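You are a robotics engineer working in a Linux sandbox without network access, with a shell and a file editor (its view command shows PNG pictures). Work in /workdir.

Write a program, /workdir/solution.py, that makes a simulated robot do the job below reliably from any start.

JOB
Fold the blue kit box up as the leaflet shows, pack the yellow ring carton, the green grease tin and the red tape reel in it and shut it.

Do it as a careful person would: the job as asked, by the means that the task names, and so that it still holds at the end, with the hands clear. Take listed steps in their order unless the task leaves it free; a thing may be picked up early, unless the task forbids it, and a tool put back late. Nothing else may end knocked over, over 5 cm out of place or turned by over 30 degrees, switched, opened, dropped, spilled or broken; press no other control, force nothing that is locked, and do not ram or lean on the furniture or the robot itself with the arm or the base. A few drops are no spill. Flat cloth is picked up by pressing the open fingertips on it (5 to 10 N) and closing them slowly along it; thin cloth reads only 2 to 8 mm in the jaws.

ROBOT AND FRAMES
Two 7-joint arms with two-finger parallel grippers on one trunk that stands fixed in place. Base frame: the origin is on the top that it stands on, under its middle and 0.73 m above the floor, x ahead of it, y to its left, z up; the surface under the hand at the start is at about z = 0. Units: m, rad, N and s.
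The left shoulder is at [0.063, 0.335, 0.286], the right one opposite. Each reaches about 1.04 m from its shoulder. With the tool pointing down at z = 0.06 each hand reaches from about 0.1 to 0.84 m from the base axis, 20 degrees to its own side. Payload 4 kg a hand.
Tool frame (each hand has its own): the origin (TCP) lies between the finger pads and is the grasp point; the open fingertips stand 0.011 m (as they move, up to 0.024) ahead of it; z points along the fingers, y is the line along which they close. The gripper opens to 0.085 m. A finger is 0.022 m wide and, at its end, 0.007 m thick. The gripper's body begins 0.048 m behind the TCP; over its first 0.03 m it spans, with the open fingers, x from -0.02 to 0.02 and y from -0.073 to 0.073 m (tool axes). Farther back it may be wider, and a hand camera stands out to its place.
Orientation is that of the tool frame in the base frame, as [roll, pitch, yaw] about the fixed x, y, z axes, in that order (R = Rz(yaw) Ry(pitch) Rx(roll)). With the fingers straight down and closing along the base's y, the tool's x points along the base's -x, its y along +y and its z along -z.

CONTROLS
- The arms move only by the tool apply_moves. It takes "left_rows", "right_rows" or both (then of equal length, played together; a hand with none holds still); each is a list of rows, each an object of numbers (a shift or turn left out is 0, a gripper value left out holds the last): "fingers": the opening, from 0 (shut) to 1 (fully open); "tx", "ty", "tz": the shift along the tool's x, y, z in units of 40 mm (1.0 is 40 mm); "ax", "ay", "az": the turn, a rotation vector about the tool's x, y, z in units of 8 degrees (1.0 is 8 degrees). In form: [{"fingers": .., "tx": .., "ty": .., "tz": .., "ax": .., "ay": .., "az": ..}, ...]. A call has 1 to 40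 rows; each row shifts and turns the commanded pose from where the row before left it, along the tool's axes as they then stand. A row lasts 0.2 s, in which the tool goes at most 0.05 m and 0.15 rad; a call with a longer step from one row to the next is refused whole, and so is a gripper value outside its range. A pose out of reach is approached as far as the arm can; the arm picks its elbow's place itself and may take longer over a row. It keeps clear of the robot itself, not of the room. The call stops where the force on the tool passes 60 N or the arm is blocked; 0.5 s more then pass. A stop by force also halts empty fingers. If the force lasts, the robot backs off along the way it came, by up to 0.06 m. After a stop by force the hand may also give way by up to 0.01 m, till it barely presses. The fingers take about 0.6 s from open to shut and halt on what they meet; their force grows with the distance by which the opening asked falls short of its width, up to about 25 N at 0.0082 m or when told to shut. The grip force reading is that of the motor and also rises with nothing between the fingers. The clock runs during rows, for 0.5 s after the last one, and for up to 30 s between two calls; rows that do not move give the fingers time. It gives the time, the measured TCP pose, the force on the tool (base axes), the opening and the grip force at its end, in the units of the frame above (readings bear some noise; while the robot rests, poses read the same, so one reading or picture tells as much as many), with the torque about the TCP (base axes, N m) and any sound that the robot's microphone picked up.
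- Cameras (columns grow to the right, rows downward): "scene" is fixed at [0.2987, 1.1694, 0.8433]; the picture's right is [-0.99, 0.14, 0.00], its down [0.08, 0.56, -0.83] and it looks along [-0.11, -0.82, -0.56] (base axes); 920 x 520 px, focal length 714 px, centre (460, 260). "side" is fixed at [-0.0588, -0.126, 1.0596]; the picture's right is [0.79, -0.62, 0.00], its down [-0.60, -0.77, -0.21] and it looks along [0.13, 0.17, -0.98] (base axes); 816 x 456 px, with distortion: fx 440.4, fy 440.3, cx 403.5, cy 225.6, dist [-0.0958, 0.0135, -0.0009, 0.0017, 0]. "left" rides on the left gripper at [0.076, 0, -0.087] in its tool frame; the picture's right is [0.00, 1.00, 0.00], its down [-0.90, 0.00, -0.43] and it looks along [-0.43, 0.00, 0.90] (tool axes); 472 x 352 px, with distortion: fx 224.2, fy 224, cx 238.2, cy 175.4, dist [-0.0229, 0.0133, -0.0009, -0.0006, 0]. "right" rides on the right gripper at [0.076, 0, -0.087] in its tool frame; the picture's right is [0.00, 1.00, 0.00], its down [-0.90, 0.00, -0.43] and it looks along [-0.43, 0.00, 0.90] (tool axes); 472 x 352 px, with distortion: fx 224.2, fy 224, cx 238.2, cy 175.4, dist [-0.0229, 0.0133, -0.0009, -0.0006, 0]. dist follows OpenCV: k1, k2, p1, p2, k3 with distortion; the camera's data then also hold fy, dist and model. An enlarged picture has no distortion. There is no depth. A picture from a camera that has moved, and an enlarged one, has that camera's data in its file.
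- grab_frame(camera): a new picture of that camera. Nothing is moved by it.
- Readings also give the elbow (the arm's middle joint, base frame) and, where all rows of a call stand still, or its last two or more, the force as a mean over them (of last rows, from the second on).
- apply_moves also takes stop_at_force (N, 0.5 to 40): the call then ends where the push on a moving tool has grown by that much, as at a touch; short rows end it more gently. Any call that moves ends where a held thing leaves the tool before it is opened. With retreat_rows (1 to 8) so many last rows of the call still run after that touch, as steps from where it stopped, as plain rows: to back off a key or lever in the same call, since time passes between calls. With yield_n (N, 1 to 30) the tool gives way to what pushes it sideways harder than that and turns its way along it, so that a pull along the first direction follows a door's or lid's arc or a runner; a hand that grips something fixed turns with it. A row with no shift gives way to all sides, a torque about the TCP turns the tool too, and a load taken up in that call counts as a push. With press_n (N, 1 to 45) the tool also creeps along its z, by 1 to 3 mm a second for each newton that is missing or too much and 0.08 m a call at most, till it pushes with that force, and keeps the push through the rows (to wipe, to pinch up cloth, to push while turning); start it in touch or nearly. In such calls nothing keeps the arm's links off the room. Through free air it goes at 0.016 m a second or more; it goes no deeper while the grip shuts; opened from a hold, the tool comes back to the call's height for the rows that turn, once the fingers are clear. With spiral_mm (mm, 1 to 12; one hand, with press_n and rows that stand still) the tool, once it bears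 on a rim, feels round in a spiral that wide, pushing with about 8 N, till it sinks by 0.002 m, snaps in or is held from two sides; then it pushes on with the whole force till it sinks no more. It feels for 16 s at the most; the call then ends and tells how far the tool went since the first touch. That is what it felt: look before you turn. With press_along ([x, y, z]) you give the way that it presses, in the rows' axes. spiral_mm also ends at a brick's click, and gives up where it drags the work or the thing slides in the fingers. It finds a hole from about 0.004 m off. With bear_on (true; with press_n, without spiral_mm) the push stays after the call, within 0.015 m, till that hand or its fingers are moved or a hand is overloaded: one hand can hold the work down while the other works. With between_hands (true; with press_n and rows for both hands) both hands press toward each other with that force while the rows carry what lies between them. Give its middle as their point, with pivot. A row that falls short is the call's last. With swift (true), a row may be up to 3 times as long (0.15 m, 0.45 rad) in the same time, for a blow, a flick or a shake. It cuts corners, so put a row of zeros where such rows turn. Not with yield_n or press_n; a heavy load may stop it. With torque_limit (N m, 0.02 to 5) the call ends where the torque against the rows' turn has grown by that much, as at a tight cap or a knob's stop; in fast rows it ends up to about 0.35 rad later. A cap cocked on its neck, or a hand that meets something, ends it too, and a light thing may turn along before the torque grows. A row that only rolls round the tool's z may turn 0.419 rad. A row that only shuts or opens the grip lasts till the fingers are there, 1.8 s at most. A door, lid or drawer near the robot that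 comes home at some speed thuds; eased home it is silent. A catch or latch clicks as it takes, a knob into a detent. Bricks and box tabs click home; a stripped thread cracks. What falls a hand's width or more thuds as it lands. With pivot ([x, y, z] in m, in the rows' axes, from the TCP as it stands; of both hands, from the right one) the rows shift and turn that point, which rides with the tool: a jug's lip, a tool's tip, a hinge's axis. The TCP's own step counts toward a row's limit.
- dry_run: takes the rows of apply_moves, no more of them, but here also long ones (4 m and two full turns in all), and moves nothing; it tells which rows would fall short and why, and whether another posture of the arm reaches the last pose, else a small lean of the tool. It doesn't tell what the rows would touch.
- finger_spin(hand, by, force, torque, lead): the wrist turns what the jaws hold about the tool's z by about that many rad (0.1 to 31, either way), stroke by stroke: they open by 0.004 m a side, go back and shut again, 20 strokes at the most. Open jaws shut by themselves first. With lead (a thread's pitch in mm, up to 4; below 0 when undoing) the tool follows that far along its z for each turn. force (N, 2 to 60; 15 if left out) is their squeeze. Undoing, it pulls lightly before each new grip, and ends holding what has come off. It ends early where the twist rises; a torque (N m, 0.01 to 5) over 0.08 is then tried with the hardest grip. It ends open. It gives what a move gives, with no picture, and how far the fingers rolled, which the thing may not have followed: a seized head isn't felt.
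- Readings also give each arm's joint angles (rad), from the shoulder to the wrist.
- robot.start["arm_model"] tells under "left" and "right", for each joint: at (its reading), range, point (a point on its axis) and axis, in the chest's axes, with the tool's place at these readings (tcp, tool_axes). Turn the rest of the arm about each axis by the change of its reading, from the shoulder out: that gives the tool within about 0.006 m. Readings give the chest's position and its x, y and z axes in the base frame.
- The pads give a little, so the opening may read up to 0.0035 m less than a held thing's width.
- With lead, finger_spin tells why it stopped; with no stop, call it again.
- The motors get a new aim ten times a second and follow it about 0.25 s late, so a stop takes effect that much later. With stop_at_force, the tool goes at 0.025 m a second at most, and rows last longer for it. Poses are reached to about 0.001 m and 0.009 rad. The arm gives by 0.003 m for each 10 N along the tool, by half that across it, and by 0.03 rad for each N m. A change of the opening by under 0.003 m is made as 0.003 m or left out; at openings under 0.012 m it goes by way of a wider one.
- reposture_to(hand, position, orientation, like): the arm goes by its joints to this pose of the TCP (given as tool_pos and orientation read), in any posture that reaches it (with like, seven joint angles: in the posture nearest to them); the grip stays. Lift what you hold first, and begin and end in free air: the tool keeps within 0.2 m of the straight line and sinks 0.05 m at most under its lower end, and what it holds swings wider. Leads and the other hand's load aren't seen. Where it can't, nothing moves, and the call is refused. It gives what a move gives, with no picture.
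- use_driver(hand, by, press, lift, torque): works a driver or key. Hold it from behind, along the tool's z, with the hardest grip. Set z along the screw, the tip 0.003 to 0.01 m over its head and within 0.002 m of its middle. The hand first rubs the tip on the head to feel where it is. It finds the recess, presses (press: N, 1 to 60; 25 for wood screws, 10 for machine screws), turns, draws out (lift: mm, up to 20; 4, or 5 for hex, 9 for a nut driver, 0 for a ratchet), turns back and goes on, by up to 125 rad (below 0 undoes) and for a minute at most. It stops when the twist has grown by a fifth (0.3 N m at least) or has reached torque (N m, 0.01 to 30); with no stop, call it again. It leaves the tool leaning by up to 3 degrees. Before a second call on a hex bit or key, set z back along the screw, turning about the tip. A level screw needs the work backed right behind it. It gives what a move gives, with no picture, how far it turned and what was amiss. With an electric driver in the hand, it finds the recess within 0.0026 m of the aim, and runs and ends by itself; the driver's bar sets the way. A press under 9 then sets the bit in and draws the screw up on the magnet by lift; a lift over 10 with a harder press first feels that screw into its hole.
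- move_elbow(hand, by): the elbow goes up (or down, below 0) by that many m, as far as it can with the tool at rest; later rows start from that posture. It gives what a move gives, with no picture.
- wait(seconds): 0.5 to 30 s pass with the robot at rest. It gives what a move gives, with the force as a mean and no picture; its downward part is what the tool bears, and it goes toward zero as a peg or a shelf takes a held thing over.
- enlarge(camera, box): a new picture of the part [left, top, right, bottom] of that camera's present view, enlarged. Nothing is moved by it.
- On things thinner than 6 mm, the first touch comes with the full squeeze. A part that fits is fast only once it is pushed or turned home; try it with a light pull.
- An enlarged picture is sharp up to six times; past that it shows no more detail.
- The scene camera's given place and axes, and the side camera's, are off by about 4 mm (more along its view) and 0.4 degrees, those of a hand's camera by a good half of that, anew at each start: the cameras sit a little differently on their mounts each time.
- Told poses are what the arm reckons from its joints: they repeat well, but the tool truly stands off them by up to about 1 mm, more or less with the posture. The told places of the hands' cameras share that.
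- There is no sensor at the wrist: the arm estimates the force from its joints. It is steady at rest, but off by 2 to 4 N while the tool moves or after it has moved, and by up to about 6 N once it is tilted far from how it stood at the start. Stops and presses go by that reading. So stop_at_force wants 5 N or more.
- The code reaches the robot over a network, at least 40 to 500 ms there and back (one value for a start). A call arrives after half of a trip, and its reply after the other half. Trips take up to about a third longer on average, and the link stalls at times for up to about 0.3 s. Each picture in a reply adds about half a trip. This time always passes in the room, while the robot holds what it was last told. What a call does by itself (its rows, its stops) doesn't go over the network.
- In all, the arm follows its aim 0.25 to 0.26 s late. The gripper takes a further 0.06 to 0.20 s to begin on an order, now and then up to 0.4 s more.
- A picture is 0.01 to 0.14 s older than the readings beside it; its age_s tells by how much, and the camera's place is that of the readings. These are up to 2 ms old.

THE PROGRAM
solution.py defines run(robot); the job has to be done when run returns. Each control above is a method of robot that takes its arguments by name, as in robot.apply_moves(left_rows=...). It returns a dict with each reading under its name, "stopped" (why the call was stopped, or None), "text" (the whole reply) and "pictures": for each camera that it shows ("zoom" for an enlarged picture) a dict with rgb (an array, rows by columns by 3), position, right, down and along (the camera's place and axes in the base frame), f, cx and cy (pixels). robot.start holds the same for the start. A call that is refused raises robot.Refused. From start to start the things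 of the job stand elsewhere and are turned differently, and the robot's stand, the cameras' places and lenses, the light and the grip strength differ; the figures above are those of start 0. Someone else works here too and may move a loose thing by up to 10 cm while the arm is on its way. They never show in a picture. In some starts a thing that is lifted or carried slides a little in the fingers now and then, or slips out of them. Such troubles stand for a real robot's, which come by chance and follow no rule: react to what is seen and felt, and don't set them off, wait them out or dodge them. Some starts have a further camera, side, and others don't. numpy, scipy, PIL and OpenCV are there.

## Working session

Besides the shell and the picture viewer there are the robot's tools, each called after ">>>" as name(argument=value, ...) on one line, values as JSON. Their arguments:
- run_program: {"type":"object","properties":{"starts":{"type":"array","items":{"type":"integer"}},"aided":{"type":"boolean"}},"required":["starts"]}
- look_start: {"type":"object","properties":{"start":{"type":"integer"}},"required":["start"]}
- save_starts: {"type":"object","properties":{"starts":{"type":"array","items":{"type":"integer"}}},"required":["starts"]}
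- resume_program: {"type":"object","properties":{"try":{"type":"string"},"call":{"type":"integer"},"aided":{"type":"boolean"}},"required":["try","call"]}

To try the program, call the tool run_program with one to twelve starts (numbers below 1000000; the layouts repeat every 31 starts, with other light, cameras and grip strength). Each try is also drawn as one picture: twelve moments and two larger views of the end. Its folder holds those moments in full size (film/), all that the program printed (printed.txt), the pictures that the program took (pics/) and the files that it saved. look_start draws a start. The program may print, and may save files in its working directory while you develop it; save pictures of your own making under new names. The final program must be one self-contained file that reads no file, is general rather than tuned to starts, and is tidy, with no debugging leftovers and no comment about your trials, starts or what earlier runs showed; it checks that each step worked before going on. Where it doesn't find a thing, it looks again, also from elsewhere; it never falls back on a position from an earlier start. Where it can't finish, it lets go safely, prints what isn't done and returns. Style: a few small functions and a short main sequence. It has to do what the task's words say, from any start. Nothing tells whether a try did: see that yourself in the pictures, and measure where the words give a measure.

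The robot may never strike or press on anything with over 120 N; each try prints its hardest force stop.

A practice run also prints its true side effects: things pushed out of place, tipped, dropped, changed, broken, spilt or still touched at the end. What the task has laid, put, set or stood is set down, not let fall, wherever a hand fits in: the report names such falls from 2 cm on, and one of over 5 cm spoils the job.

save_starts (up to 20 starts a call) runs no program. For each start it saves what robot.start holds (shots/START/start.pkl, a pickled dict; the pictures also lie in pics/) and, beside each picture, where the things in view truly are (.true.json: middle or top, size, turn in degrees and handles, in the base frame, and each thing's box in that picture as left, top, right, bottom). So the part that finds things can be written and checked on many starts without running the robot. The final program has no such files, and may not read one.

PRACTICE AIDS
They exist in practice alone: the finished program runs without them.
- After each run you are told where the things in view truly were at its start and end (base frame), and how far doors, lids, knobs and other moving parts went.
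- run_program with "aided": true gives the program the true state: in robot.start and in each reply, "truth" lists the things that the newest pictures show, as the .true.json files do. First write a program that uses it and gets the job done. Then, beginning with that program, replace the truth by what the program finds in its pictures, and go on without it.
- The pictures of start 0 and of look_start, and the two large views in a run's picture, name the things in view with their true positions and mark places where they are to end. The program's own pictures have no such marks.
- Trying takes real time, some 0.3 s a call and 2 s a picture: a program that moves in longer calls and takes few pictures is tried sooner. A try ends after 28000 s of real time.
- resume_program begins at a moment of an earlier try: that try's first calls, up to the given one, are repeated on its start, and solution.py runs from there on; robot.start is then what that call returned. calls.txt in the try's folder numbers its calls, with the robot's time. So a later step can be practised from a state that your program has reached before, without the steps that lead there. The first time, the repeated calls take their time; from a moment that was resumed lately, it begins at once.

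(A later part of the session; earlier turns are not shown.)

```bash
cd /workdir; wc -l src/*.py; cat mk2; cat src/a_geom.py
```

```text
  315 src/a_geom.py
  361 src/b_vision.py
  440 src/c_motion.py
  364 src/d_jobs.py
   25 src/dev.py
  173 src/e_main.py
 1678 total
#!/bin/sh
cd /workdir; cat src/a_geom.py src/b_vision.py src/c_motion.py $(ls src/d_*.py src/e_*.py 2>/dev/null) src/dev.py "$@" > solution.py
"""Fold the blue kit box, pack the carton, the tin and the reel in it and shut it.

Lengths are in mm and angles in degrees, except where the robot is spoken to.
Poses are 4 x 4 matrices, and most functions take whole arrays of them.
"""
import re
from collections import namedtuple
from functools import partial
from types import SimpleNamespace

import cv2
import numpy as np
from scipy import ndimage
from scipy.optimize import least_squares
from scipy.spatial.transform import Rotation

X, Y, Z = range(3)
LEFT, RIGHT = 1, -1
HANDS = {LEFT: "left", RIGHT: "right"}
RNG = np.random.default_rng(0)


class Trouble(Exception):
    """A step did not go as planned."""


# ---------------------------------------------------------------- geometry

def sin(angle):
    return np.sin(np.radians(angle))


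def cos(angle):
    return np.cos(np.radians(angle))


def bearing(x, y):
    return np.degrees(np.arctan2(y, x))


def wrap(angle):
    return (angle + 180) % 360 - 180


def length(vectors):
    return np.sqrt(np.einsum("...i,...i", vectors, vectors))


def shift(x=0.0, y=0.0, z=0.0):
    pose = np.tile(np.eye(4), np.broadcast(x, y, z).shape + (1, 1))
    pose[..., 0, 3], pose[..., 1, 3], pose[..., 2, 3] = x, y, z
    return pose


def turn(axis, angle):
    i, j = (axis + 1) % 3, (axis + 2) % 3
    pose = np.tile(np.eye(4), np.shape(angle) + (1, 1))
    pose[..., i, i] = pose[..., j, j] = cos(angle)
    pose[..., j, i], pose[..., i, j] = sin(angle), -sin(angle)
    return pose


def place(x, y, yaw):
    return shift(x, y) @ turn(Z, yaw)


def spot_of(pose):
    """The x, y and yaw of a pose."""
    return pose[0, 3], pose[1, 3], bearing(pose[0, 0], pose[1, 0])


def inverse(pose):
    return np.linalg.inv(pose)


def apply(pose, points):
    return points @ pose[..., :3, :3].swapaxes(-1, -2) + pose[..., None, :3, 3]


def aim(yaw, lean_x=0.0, lean_y=0.0):
    """Fingers down and hand camera toward yaw, the wrist leaning toward +x and +y."""
    return turn(X, -lean_y) @ turn(Y, lean_x) @ turn(Z, yaw) @ turn(X, 180)


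def search(cost, ranges, islands=16, rounds=18, size=24, guess=None, enough=-np.inf):
    """Minimise cost by cross-entropy searches run side by side, dropping the poor ones.

    ranges maps each name to (low, high) or to a list of choices. cost is given all
    candidates at once, as columns under those names. Returns the best and its cost.
    """
    names = list(ranges)
    chosen = np.array([isinstance(ranges[name], list) for name in names])
    low, high = np.array([(min(ranges[name]), max(ranges[name])) for name in names], float).T
    mean = RNG.uniform(low, high, (islands, len(names)))
    for i, name in enumerate(names):
        if chosen[i]:
            mean[:, i] = RNG.permutation(np.resize(RNG.permutation(ranges[name]), islands))
        if guess and name in guess:
            mean[:max(1, islands // 4), i] = guess[name]
    spread = np.tile(np.where(chosen, 0, (high - low) / 4), (islands, 1))
    best = mean
    for step in range(rounds):
        trials = mean[:, None] + spread[:, None] * RNG.normal(size=(len(mean), size, len(names)))
        trials = np.clip(trials, low, high)
        trials[:, 0], trials[:, 1] = best, mean
        columns = trials.reshape(-1, len(names)).T[..., None]
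        costs = cost(SimpleNamespace(**dict(zip(names, columns)))).reshape(-1, size)
        elite = np.take_along_axis(trials, costs.argsort(1)[:, :size // 5, None], 1)
        spread = 0.55 * spread + 0.5 * np.sqrt(((elite - mean[:, None]) ** 2).mean(1))
        keep = costs.min(1).argsort()[:max(2, len(mean) // 2) if step % 4 == 3 else None]
        best, mean, spread = elite[keep, 0], elite[keep].mean(1), spread[keep]
        if costs.min() <= enough:
            break
    return SimpleNamespace(**dict(zip(names, best[0]))), costs.min()


def one(choice):
    """A result of search in the form in which its cost takes candidates."""
    return SimpleNamespace(**{name: np.full((1, 1), value) for name, value in vars(choice).items()})


# ---------------------------------------------------------------- the arms

UPPER_ARM, FOREARM, WRIST_TO_TOOL = 421, 314, 310
OPEN, PAD_HALF_WIDTH, PAD_THICKNESS = 85, 11, 7
HAND_CAMERA = shift(76, 0, -87) @ turn(Y, -25.5) @ turn(Z, 90)
FINGER_BALLS = 8
PALM_BALLS = [(0, 0, -95, 40), (80, 0, -92, 21), (50, 0, -108, 16), (-46, 0, -100, 26),
              (0, 0, -140, 46), (55, 20, -160, 28), (55, -20, -160, 28), (0, 0, -195, 46)]
HAND_BALLS = FINGER_BALLS + 2 + len(PALM_BALLS)


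def tip(width):
    """How far the fingertips stand ahead of the tool's origin at this opening."""
    return np.sqrt(57.5 ** 2 - (37 - (OPEN - width) / 2) ** 2) - 33


def shoulder(side):
    return shift(60, 330 * side, 286)


def joints(tool, side):
    """Joints 1, 2 and 4 to 7 that put the tool there with the elbow straight up."""
    wrist = tool[..., :3, 3] - WRIST_TO_TOOL * tool[..., :3, 2] - shoulder(side)[..., :3, 3]
    span = np.clip(length(wrist), 150, UPPER_ARM + FOREARM - 1)
    bend = np.arccos((span ** 2 - UPPER_ARM ** 2 - FOREARM ** 2) / (2 * UPPER_ARM * FOREARM))
    azimuth = bearing(wrist[..., 0], wrist[..., 1])
    stoop = (bearing(wrist[..., 2], length(wrist[..., :2]))
             - bearing(UPPER_ARM + FOREARM * np.cos(bend), FOREARM * np.sin(bend)))
    hand = turn(Y, -stoop - np.degrees(bend)) @ turn(Z, -azimuth) @ tool
    return np.stack([azimuth, stoop, np.degrees(bend), bearing(hand[..., 0, 2], hand[..., 1, 2]),
                     bearing(hand[..., 2, 2], length(hand[..., :2, 2])),
                     bearing(hand[..., 2, 0], -hand[..., 2, 1])], -1)


def tool_pose(angles, side):
    azimuth, stoop, bend, twist, nod, roll = np.moveaxis(angles, -1, 0)
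    return (shoulder(side) @ turn(Z, azimuth) @ turn(Y, stoop) @ shift(z=UPPER_ARM)
            @ turn(Y, bend) @ shift(z=FOREARM) @ turn(Z, twist) @ turn(Y, nod)
            @ turn(Z, roll + 180) @ shift(z=WRIST_TO_TOOL))


def elbow_place(angles, side):
    azimuth, stoop = angles[..., 0], angles[..., 1]
    way = np.stack([sin(stoop) * cos(azimuth), sin(stoop) * sin(azimuth), cos(stoop)], -1)
    return shoulder(side)[..., :3, 3] + UPPER_ARM * way


def joint_slack(tool, side, angles):
    """How far, about in mm, the arm is from its limits and from a straight wrist."""
    span = length(tool[..., :3, 3] - WRIST_TO_TOOL * tool[..., :3, 2] - shoulder(side)[..., :3, 3])
    azimuth, _, _, twist, nod, roll = np.moveaxis(angles, -1, 0)
    return np.min([span - 265, 710 - span, 160 - abs(azimuth), 2 * (110 - nod), 155 - abs(roll),
                   150 * (sin(nod) * (cos(twist) + 0.5 * abs(sin(twist))) - 0.2)], 0)


def hand_balls(width):
    """Balls (x, y, z, radius) that cover a hand, in its tool frame; fingers first."""
    end, face = tip(width), width / 2
    finger = [(-6.5, face + 3.5, end - 4.5, 5), (6.5, face + 3.5, end - 4.5, 5),
              (0, face + 4, end - 21, 11), (0, face + 14, end - 46, 18)]
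    knuckle = (0, 43 + 0.07 * width, -64 - 0.2 * width, 24)
    return np.array([(x, y * half, z, radius) for x, y, z, radius in finger + [knuckle]
                     for half in (1, -1)] + PALM_BALLS)


def arm_balls(tool, width, side, angles):
    """Middles and radii of balls that cover hand and arm, for a row of poses and openings."""
    hand = np.array([hand_balls(w) for w in np.broadcast_to(width, tool.shape[-3])])
    top, elbow = shoulder(side)[..., :3, 3], elbow_place(angles, side)
    wrist = tool[..., :3, 3] - WRIST_TO_TOOL * tool[..., :3, 2]
    limbs = ([wrist + 55 * tool[..., :3, 2]] + [wrist + s * (elbow - wrist) for s in (0, .25, .5, .75)]
             + [elbow + s * (top - elbow) for s in (0, .2, .4, .58)])
    middles = np.concatenate([apply(tool, hand[..., :3]), np.stack(limbs, -2)], -2)
    radii = np.r_[hand[0, :, 3], 52, 66, 54, 56, 64, 80, 66, 60, 56]
    return middles.astype(np.float32), radii.astype(np.float32)


def gap_between(first, second):
    """The least gap between two sets of balls."""
    (a, a_radii), (b, b_radii) = first, second
    squares = (a * a).sum(-1)[..., None] + (b * b).sum(-1)[..., None, :] - 2 * a @ b.swapaxes(-1, -2)
    return (np.sqrt(np.maximum(squares, 0)) - (a_radii[:, None] + b_radii)).min((-1, -2))


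# ---------------------------------------------------------------- the box and what goes in it

CARD, WALL_HEIGHT, ITEM_HEIGHT = 3, 42, 18
Panel = namedtuple("Panel", "parent hinge outline")
Block = namedtuple("Block", "into half rounding")


def blank():
    """The flat blank: x across it, y toward the lid. A hinge is (x, y, outward direction)."""
    def mirrored(half):
        return half + [(-x, y) for x, y in half[::-1]]

    panels = {
        "base": Panel(None, None, mirrored([(81.5, -81.6), (81.5, 81.7)])),
        "front wall": Panel("base", (0, -81.6, -90), mirrored([(83, -120.6), (83, -81.6)])),
        "wall top": Panel("front wall", (0, -120.6, -90), mirrored([(79, -127.5), (79, -120.6)])),
        "inner wall": Panel("wall top", (0, -127.5, -90), mirrored([(76, -163.5), (79, -127.5)])),
        "back wall": Panel("base", (0, 81.7, 90), mirrored([(83, 81.7), (83, 120.5)])),
        "lid": Panel("back wall", (0, 120.5, 90), mirrored([(77, 120.5), (77, 273.6)])),
        "lid flap": Panel("lid", (0, 273.6, 90), mirrored([(72, 273.6), (60, 304)]))}
    for name, s in (("left", -1), ("right", 1)):
        side = name + " side"
        for part, parent, (x, y, outward), outline in (
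                (" side", "base", (81.5, 0, 90 - 90 * s),
                 [(81.5, -78.3), (120.5, -78.3), (120.5, 78.3), (81.5, 78.3)]),
                (" front ear", side, (102, -78.3, -90),
                 [(84.5, -127.5), (108, -127.5), (119, -108), (119, -78.3), (84.5, -78.3)]),
                (" back ear", side, (102, 78.3, 90),
                 [(84.5, 78.3), (119, 78.3), (119, 105), (108, 124), (84.5, 124)]),
                (" lid wing", "lid", (77, 208, 90 - 90 * s),
                 [(77, 127), (83, 128), (89, 131.5), (97, 140.5), (103, 150.5), (107.5, 162),
                  (107.5, 255), (77, 266)])):
            panels[name + part] = Panel(parent, (s * x, y, outward),
                                        [(s * u, v) for u, v in outline[::s]])
    return panels


PANELS = blank()
HINGES = list(PANELS)[1:]
BOUNDS = {name: np.c_[(np.min(panel.outline, 0), np.max(panel.outline, 0)), (0, CARD)]
          for name, panel in PANELS.items()}
INSIDE = np.array([(-68, -61), (68, 64.5)])
Item = namedtuple("Item", "colour length width round")
ITEMS = {"ring carton": Item("yellow", 70, 42, False), "grease tin": Item("green", 50, 50, True),
         "tape reel": Item("red", 54, 54, True)}


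def folded(angles):
    """For each panel, the move from the flat blank to its place at these hinge angles."""
    poses = {"base": shift()}
    for name in HINGES:
        hinge = shift(z=CARD / 2) @ place(*PANELS[name].hinge)
        poses[name] = poses[PANELS[name].parent] @ hinge @ turn(Y, -angles[name]) @ inverse(hinge)
    return poses


def border(outline, step):
    """Points along a closed outline, and the outline's direction at each."""
    points, ways = [], []
    for a, b in zip(np.array(outline, float), np.roll(outline, -1, 0)):
        count = int(np.ceil(length(b - a) / step))
        points += [a + (b - a) * (i + 0.5) / count for i in range(count)]
        ways += [(b - a) / length(b - a)] * count
    return np.array(points), np.array(ways)


def lifted(points, z):
    return np.c_[points, np.full(len(points), z)]


def box_points(angles, step):
    """Points along the edges of all panels, in the box's frame."""
    return np.vstack([apply(pose, lifted(np.vstack([border(PANELS[name].outline, step)[0],
                                                    PANELS[name].outline]), CARD / 2))
                      for name, pose in folded(angles).items()])


def standing(angles, but=()):
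    """The panels that stand off the table, as blocks in the box's frame."""
    return [Block(shift(*-BOUNDS[name].mean(0)) @ inverse(pose), np.ptp(BOUNDS[name], axis=0) / 2, 0)
            for name, pose in folded(angles).items() if name not in but
            and apply(pose, lifted(PANELS[name].outline, 0))[:, 2].max() > 8]


def item_block(name, pose):
    item = ITEMS[name]
    rounding = item.round * item.width / 2
    return Block(inverse(pose @ shift(z=ITEM_HEIGHT / 2)),
                 np.array([item.length / 2 - rounding, item.width / 2 - rounding, ITEM_HEIGHT / 2]), rounding)


def gap_to_blocks(middles, radii, blocks):
    """The least gap between each set of balls and the blocks."""
    points = middles.reshape(-1, 3).T.astype(np.float32)
    gap = np.full(points.shape[1], 999, np.float32)
    for into, half, rounding in blocks:
        into = into.astype(np.float32)
        x, y, z = abs(into[:3, :3] @ points + into[:3, 3:]) - half[:, None].astype(np.float32)
        flat = np.hypot(np.maximum(x, 0), np.maximum(y, 0)) + np.minimum(np.maximum(x, y), 0) - rounding
        gap = np.minimum(gap, np.where(z > 0, np.hypot(np.maximum(flat, 0), z), flat))
    return (gap.reshape(middles.shape[:-1]) - radii).min(-1)


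def item_rim(name, z=0.0):
    item = ITEMS[name]
    if item.round:
        ways = np.arange(0, 360, 15)
        return lifted(np.c_[cos(ways), sin(ways)] * item.width / 2, z)
    corners = np.array([(1, 1), (-1, 1), (-1, -1), (1, -1)]) * (item.length, item.width) / 2
    return lifted(np.r_[corners, border(corners, 20)[0]], z)
```

```bash
cd /workdir; cat src/b_vision.py
```

```text
# ---------------------------------------------------------------- pictures

class Picture:
    """An undistorted picture, sorted by colour, with the place of its camera."""

    def __init__(self, camera, data, mount, robot_balls):
        self.camera, self.robot_balls = camera, robot_balls
        self.told = shift(*np.multiply(data["position"], 1000))
        axes = np.transpose([data["right"], data["down"], data["along"]])
        self.told[:3, :3] = Rotation.from_matrix(axes).as_matrix()
        self.pose = self.told @ mount
        self.focal = np.array([data["f"], data.get("fy", data["f"])])
        self.centre = np.array([data["cx"], data["cy"]]) - 0.5
        lens = np.eye(3)
        lens[:2, :2], lens[:2, 2] = np.diag(self.focal), self.centre
        rgb = cv2.undistort(np.ascontiguousarray(data["rgb"]), lens,
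                            np.array(data.get("dist", np.zeros(5)), float)).astype(np.float32)
        self.size = np.array(rgb.shape[1::-1])
        self.sort_colours(rgb)

    def sort_colours(self, rgb):
        """The wood of the table serves as the white balance."""
        logs = np.log(cv2.GaussianBlur(rgb, (0, 0), 0.8) + 8)
        red, blue = logs[..., 0] - logs[..., 1], logs[..., 2] - logs[..., 1]
        wood = (red - blue > 0.5) & (abs(red + 0.7 * blue) < 0.3)
        cast = 0.07, -0.11
        if wood.mean() > 0.05:
            wood &= red - blue > np.median((red - blue)[wood])
            cast = np.median(red[wood]) - 0.255, np.median(blue[wood]) + 0.37
        red, blue = red - cast[0], blue - cast[1]
        warmth, tint, lit = red - blue, red + 0.69 * blue, logs.max(-1) > 4
        self.colours = {"blue": warmth < -0.42,
                        "wood": (warmth > 0.28) & (abs(tint) < 0.12) & lit,
                        "yellow": (tint < -0.13) & (red > -0.1) & (blue < -0.22) & lit,
                        "green": (red < -0.2) & (blue < 0.05),
                        "red": (red > 0.35) & (tint > 0.28) & lit}
        self.card = cv2.GaussianBlur(rgb[..., 2] - 0.4 * rgb[..., 0], (0, 0), 0.6)
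        self.coolness = -warmth

    def project(self, points, pose=None):
        """Pixels of points; those behind the camera land far outside the picture."""
        local = apply(inverse(self.pose if pose is None else pose), points)
        return local[..., :2] / np.maximum(local[..., 2:], 1e-3) * self.focal + self.centre

    def rays(self, pixels):
        rays = lifted((pixels - self.centre) / self.focal, 1) @ self.pose[:3, :3].T
        return rays / length(rays)[:, None]

    def holds(self, pixels, margin=0):
        return ((pixels >= margin) & (pixels <= self.size - 1 - margin)).all(-1)

    def read(self, image, pixels, order=0):
        return ndimage.map_coordinates(image.astype(np.float32, copy=False),
                                       np.moveaxis(pixels[..., ::-1], -1, 0), order=order)

    def hidden(self, points):
        """Whether the robot stands between the camera and each point."""
        middles, radii = self.robot_balls
        middles, points = middles - self.pose[:3, 3], points - self.pose[:3, 3]
        along = (points / length(points)[:, None]) @ middles.T
        covered = (middles ** 2).sum(-1) - along ** 2 < (radii + 1) ** 2
        return (covered & (along > 0) & (length(middles) > radii + 5)
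                & (along < length(points)[:, None])).any(-1)


def from_above(pictures, colour, points):
    """Whether any picture shows this colour at each of the points."""
    return np.any([picture.read(picture.colours[colour], picture.project(points))
                   for picture in pictures], 0)


def grid(low, high, step):
    ticks = [np.arange(a, b, step) for a, b in zip(low, high)]
    return np.stack(np.meshgrid(*ticks, [0.0], indexing="ij"), -1)[..., 0, :]


# ---------------------------------------------------------------- finding the box

def prisms():
    """Each panel, and each tab, as (panel, outline, bounding planes, which faces are blue)."""
    shapes = [(name, panel.outline) for name, panel in PANELS.items()]
    shapes += [("inner wall", [(x, -166.5), (x + 34, -166.5), (x + 34, -163.5), (x, -163.5)])
               for x in (-62, 28)]
    for name, outline in shapes:
        middles, ways = border(outline, 1000)
        normals = ways[:, ::-1] * (1, -1)
        planes = np.r_[np.c_[lifted(normals, 0), -(normals * middles).sum(1)],
                       [(0, 0, -1, 0), (0, 0, 1, -CARD)]]
        joined = [any(cv2.pointPolygonTest(np.float32(other), tuple(point), False) > 0
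                      for _, other in shapes) for point in middles + 0.5 * normals]
        yield name, outline, planes, np.array(joined + [True, True])


PRISMS = list(prisms())


def cast_rays(origin, rays, poses):
    """How far each ray goes until it meets the box, and whether it is blue there."""
    depth, blue = np.full(len(rays), np.inf), np.zeros(len(rays), bool)
    for name, _, planes, blue_faces in PRISMS:
        planes = planes @ inverse(poses[name])
        rate = rays @ planes[:, :3].T + 1e-12
        reach = -(planes[:, :3] @ origin + planes[:, 3]) / rate
        entry = np.where(rate < 0, reach, -np.inf)
        hit = entry.max(1) < np.minimum(np.where(rate > 0, reach, np.inf).min(1), depth)
        depth[hit], blue[hit] = entry[hit].max(1), blue_faces[entry[hit].argmax(1)]
    return depth, blue


def edge_marks():
    """Points on the edges of both faces of the flat blank: panel, point and direction."""
    marks = [(list(PANELS).index(name), *point, z, *way, 0) for name, outline, _, _ in PRISMS
             for point, way in zip(*border(outline, 5)) for z in (0, CARD)]
    marks = np.array(marks)
    return marks[:, 0].astype(int), marks[:, 1:4], marks[:, 4:]


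MARK_PANEL, MARK_POINT, MARK_WAY = edge_marks()


def box_state(values):
    """Panel poses in the room from x, y, yaw and the hinge angles."""
    values = np.moveaxis(values, -1, 0)
    return {name: place(*values[:3]) @ pose
            for name, pose in folded(dict(zip(HINGES, values[3:]))).items()}


def marks_at(poses, marks, ahead=0):
    stack = np.stack(list(poses.values()), -3)[..., MARK_PANEL[marks], :, :]
    return apply(stack, (MARK_POINT + ahead * MARK_WAY)[marks, None])[..., 0, :]


def blue_borders(picture, poses):
    """The marks at which blue should end in the picture: index, pixel and outward normal."""
    marks = np.arange(len(MARK_PANEL))
    points = marks_at(poses, marks)
    marks = marks[picture.holds(picture.project(points), 5) & ~picture.hidden(points)]
    pixels, eye = picture.project(points[marks]), picture.pose[:3, 3]
    normals = (picture.project(marks_at(poses, marks, 1)) - pixels)[:, ::-1] * (1, -1)
    normals /= length(normals)[:, None] + 1e-9
    depths, blue = zip(*(cast_rays(eye, picture.rays(pixels + s * normals), poses) for s in (-.2, .2)))
    seen = (blue[0] != blue[1]) & (np.minimum(*depths) > length(points[marks] - eye) - 4)
    return marks[seen], pixels[seen], (normals * np.where(blue[0], 1, -1)[:, None])[seen]


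def border_offsets(picture, pixels, normals, reach):
    """How many pixels farther out the blue really ends; NaN where no such border is near."""
    steps = np.arange(-reach - 2, reach + 2.1, 0.5)
    line = pixels[:, None] + steps[:, None] * normals[:, None]
    card, cool = picture.read(picture.card, line, 1), picture.read(picture.coolness, line, 1)
    drop = card[:, :-2] - card[:, 2:]
    before, here, after = drop[:, 2:-4], drop[:, 3:-3], drop[:, 4:-2]
    good = ((here >= before) & (here > after) & (here > 0.08 * card[:, :-8] + 1.5)
            & (cool[:, :-8] > 0.4) & (cool[:, :-8] - np.minimum(cool[:, 8:], cool[:, 6:-2]) > 0.2))
    best = np.where(good, here / (1 + (steps[4:-4] / reach) ** 2), -1).argmax(1)[:, None]
    before, here, after, good = (np.take_along_axis(a, best, 1)[:, 0] for a in (before, here, after, good))
    peak = steps[4:-4][best[:, 0]] + 0.25 * (after - before) / (2 * here - before - after + 1e-6)
    return np.where(good, peak, np.nan)


def agreement(pictures, values):
    """For each expected bit of border: its panel, and whether the pictures show it there."""
    poses, panels, found = box_state(values), [], []
    for picture in pictures:
        marks, pixels, normals = blue_borders(picture, poses)
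        panels.append(MARK_PANEL[marks])
        found.append(abs(border_offsets(picture, pixels, normals, 2)) < 1.5)
    return np.concatenate(panels), np.concatenate(found)


def mount_pose(values):
    x, y, z, a, b, c = np.moveaxis(values, -1, 0)
    return shift(x, y, z) @ turn(X, a) @ turn(Y, b) @ turn(Z, c)


def fit_borders(pictures, values, doubt, cameras=()):
    """Fit the box's values, each within its doubt, and the mounts of the named cameras."""
    count = len(values)
    prior = np.r_[values, np.zeros(6 * len(cameras))]
    doubt = np.r_[doubt, [2.5, 2.5, 2.5, 0.3, 0.3, 0.3] * len(cameras)]
    values = prior.copy()
    for reach in (9, 7, 5, 3, 2, 2):
        nudged = values + 0.01 * np.r_[np.zeros((1, len(values))), np.eye(len(values))]
        poses = box_state(nudged[:, :count])
        matrix, vector = np.diag(doubt ** -2.0), (prior - values) / doubt ** 2
        for picture in pictures:
            eyes = picture.pose[None]
            if picture.camera in cameras:
                at = count + 6 * cameras.index(picture.camera)
                eyes = picture.told @ mount_pose(nudged[:, at:at + 6])
                picture.pose = eyes[0]
            marks, pixels, normals = blue_borders(picture, {name: p[0] for name, p in poses.items()})
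            offsets = border_offsets(picture, pixels, normals, reach)
            slopes = ((picture.project(marks_at(poses, marks), eyes)[1:] - pixels) * normals).sum(-1) / 0.01
            weights = np.nan_to_num(0.5 / (1 + (3 * offsets / reach) ** 2))
            matrix += (slopes * weights) @ slopes.T
            vector += slopes @ (weights * np.nan_to_num(offsets))
        values += np.linalg.solve(matrix, vector)
    return values[:count], dict(zip(cameras, mount_pose(values[count:].reshape(-1, 6))))


def rough_place(pictures, values, reach, twist):
    """The place, within reach and twist of values, at which the box covers most blue."""
    faces = []
    for name, pose in folded(dict(zip(HINGES, values[3:]))).items():
        points = grid(BOUNDS[name][0, :2] + 4, BOUNDS[name][1, :2], 22).reshape(-1, 3)
        faces.append(apply(pose, points + (0, 0, CARD)))
    faces = np.vstack(faces)
    blues = [cv2.GaussianBlur(np.float32(p.colours["blue"]) - 1.5 * np.float32(p.colours["wood"]),
                              (0, 0), 2) for p in pictures]

    def cost(p):
        points = apply(place(p.x, p.y, p.yaw)[:, 0], faces)
        votes = sum(picture.read(blue, picture.project(points)) for picture, blue in zip(pictures, blues))
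        return -np.clip(votes, -1.5, 1).mean(-1)

    x, y, yaw = values[:3]
    best, _ = search(cost, {"x": (x - reach, x + reach), "y": (y - reach, y + reach),
                            "yaw": (yaw - twist, yaw + twist)}, islands=32, rounds=20)
    return np.r_[best.x, best.y, best.yaw, values[3:]]


def scan_hinge(pictures, values, name):
    """The angle of one hinge that the pictures bear out best; its present one if they don't tell."""
    def score(angle):
        _, found = agreement(pictures, np.r_[values[:at], angle, values[at + 1:]])
        return found.sum() - 0.7 * (~found).sum()

    at = 3 + HINGES.index(name)
    angles = np.r_[values[at], np.arange(0, 106, 3.5)]
    scores = np.array([score(angle) for angle in angles]) - 0.04 * abs(angles - values[at])
    return angles[scores.argmax()]


# ---------------------------------------------------------------- finding the items

Sighting = namedtuple("Sighting", "x y yaw doubt")
COMPASS = np.c_[cos(np.arange(0, 360, 10)), sin(np.arange(0, 360, 10))]


def fit_item(picture, name, pixels):
    """The place at which the item's outline fits round these pixels."""
    def misfit(values):
        outline = picture.project(apply(place(*values), rims))
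        return ((outline @ COMPASS.T).max(0) - extent) * scale

    rims = np.r_[item_rim(name, 1), item_rim(name, ITEM_HEIGHT + 1)]
    extent = (pixels @ COMPASS.T).max(0)
    eye, ray = picture.pose[:3, 3], picture.rays(pixels.mean(0)[None])[0]
    distance = (eye[2] - ITEM_HEIGHT / 2) / max(-ray[2], 0.05)
    scale = distance / picture.focal[0]
    if not 500 < len(pixels) * scale ** 2 < 15000:
        return None
    fit = min((least_squares(misfit, [*(eye + distance * ray)[:2], yaw], loss="soft_l1", max_nfev=25)
               for yaw in ([0] if ITEMS[name].round else [0, 60, 120])), key=lambda f: f.cost)
    return Sighting(*fit.x, np.abs(fit.fun).mean() + distance / 300)


def sightings(pictures, name):
    """Everything of the item's colour and about its shape, surest first."""
    found = []
    for picture in pictures:
        mask = cv2.morphologyEx(np.uint8(picture.colours[ITEMS[name].colour]), cv2.MORPH_CLOSE,
                                np.ones((5, 5)))
        count, labels, stats, _ = cv2.connectedComponentsWithStats(mask)
        for label in range(1, count):
            if stats[label, cv2.CC_STAT_AREA] > 40:
                found.append(fit_item(picture, name, np.argwhere(labels == label)[:, ::-1]))
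    return sorted((s for s in found if s and s.doubt < 10), key=lambda s: s.doubt)


# ---------------------------------------------------------------- the room

def signed_distance(solid, step):
    outside, inside = ndimage.distance_transform_edt(~solid), ndimage.distance_transform_edt(solid)
    return np.float32(step * np.where(solid, 0.5 - inside, outside - 0.5))


class Room:
    """The table, the walls at its back and ends, and whatever stands on it for good."""
    STEP = 10
    STAND_HEIGHT, STAND_SLOPE, CLUTTER_HEIGHT = 275, 1.96, 100

    def __init__(self, pictures, box, items):
        self.pictures, self.box = pictures, box
        self.find_table()
        self.low = np.array([-950.0, -1100.0, 0.0])
        cells = grid(self.low[:2], (950, 1100), self.STEP)
        points = apply(self.frame, cells)
        on_table = self.on_table(points)
        trunk = self.trunk_heights(points, 0)
        bare = from_above(pictures, "wood", points) | self.under_blank(points, 15)
        bare |= self.trunk_heights(points, 25) > 0
        for item in items:
            bare |= length(points[..., :2] - item[:2]) < 60
        taken = ndimage.binary_opening(on_table & ~bare, np.ones((3, 3)))
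        heights = np.maximum(self.clutter_heights(taken), trunk)
        heights[(cells[..., 0] > self.extent[1, 0]) | (cells[..., 1] < self.extent[0, 1])
                | (cells[..., 1] > self.extent[1, 1])] = 2000
        self.heights = heights
        self.space = signed_distance(np.arange(0, 800, self.STEP) < heights[..., None], self.STEP)
        self.floor = signed_distance(taken | ~on_table, self.STEP)[..., None]
        self.into = (inverse(self.frame @ shift(*self.low))[:3] / self.STEP).astype(np.float32)

    def on_table(self, points):
        points = apply(inverse(self.frame), points)[..., :2]
        return ((points > self.extent[0]) & (points < self.extent[1])).all(-1)

    def under_blank(self, points, margin):
        x, y, _ = np.moveaxis(apply(inverse(self.box), points), -1, 0)
        return (abs(x) < np.interp(y, (-165, -128, 124, 255, 304), (76, 120, 120, 108, 60)) + margin) & (
            abs(y - 69) < 235 + margin)

    @staticmethod
    def trunk_heights(points, margin):
        """The arms' feet and the mast between them."""
        x, y = points[..., 0], abs(points[..., 1])
        return np.select([(x < 30 + margin) & (x > -350) & (y < 35 + margin),
                          np.hypot(x - 60, y - 330) < 52 + margin,
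                          (np.hypot(x, y) < 54 + margin) | (abs(x) < 88 + margin) & (y < 28 + margin)],
                         [2000, 330, 120])

    def find_table(self):
        """frame has its x across the table toward the back wall; extent is the table in it."""
        points = grid((-900, -1100), (1100, 1100), self.STEP)
        wood = ndimage.binary_opening(from_above(self.pictures, "wood", points), np.ones((4, 4)))
        labels, _ = ndimage.label(wood)
        wood &= np.bincount(labels.ravel())[labels] > 150
        ways = np.arange(0, 180, 0.5)
        across = points[wood][:, :2] @ np.array([cos(ways), sin(ways)])
        way = ways[np.ptp(np.percentile(across, (0.5, 99.5), axis=0), axis=0).argmin()]
        print_on_leaflet = from_above(self.pictures, "blue", points) & ~self.under_blank(points, 30)
        offsets = apply(turn(Z, -way), points[print_on_leaflet] - self.box[:3, 3])
        self.frame = turn(Z, way + 180 * (np.sign(offsets[abs(offsets[:, 1]) < 500, 0]).sum() < 0))
        feet = apply(inverse(self.frame), np.array([shoulder(side)[:3, 3] for side in HANDS]))[:, :2]
        known = np.r_[apply(inverse(self.frame), points[wood])[:, :2], feet + (60, 150), feet - (0, 150)]
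        self.extent = np.array([known.min(0), known.max(0)]) + [[-5], [5]]

    def clutter_heights(self, taken):
        """What reaches far back is a leaflet's stand, which slopes away; the rest is low."""
        runs, _ = ndimage.label(taken, [[0, 1, 0]] * 3)
        rows = np.indices(taken.shape)[0]
        behind = rows - ndimage.minimum(rows, runs, np.arange(runs.max() + 1))[runs]
        slope = np.minimum(self.STAND_SLOPE * self.STEP * (behind + 1), self.STAND_HEIGHT)
        deep = np.bincount(runs.ravel())[runs] * self.STEP > 110
        heights = taken * np.where(deep, slope, self.CLUTTER_HEIGHT)
        return ndimage.grey_dilation(heights, (1, 5))

    def lookup(self, field, points):
        cells = self.into[:, :3] @ points.reshape(-1, 3).T.astype(np.float32) + self.into[:, 3:] + 0.5
        index = np.ravel_multi_index(cells.astype(int), field.shape, mode="clip")
        return field.ravel()[index].reshape(points.shape[:-1])

    def gap(self, points):
        return self.lookup(self.space, points)

    def floor_gap(self, points):
        """How far inside the bare table top each point lies, seen from above."""
        return self.lookup(self.floor, points)
```

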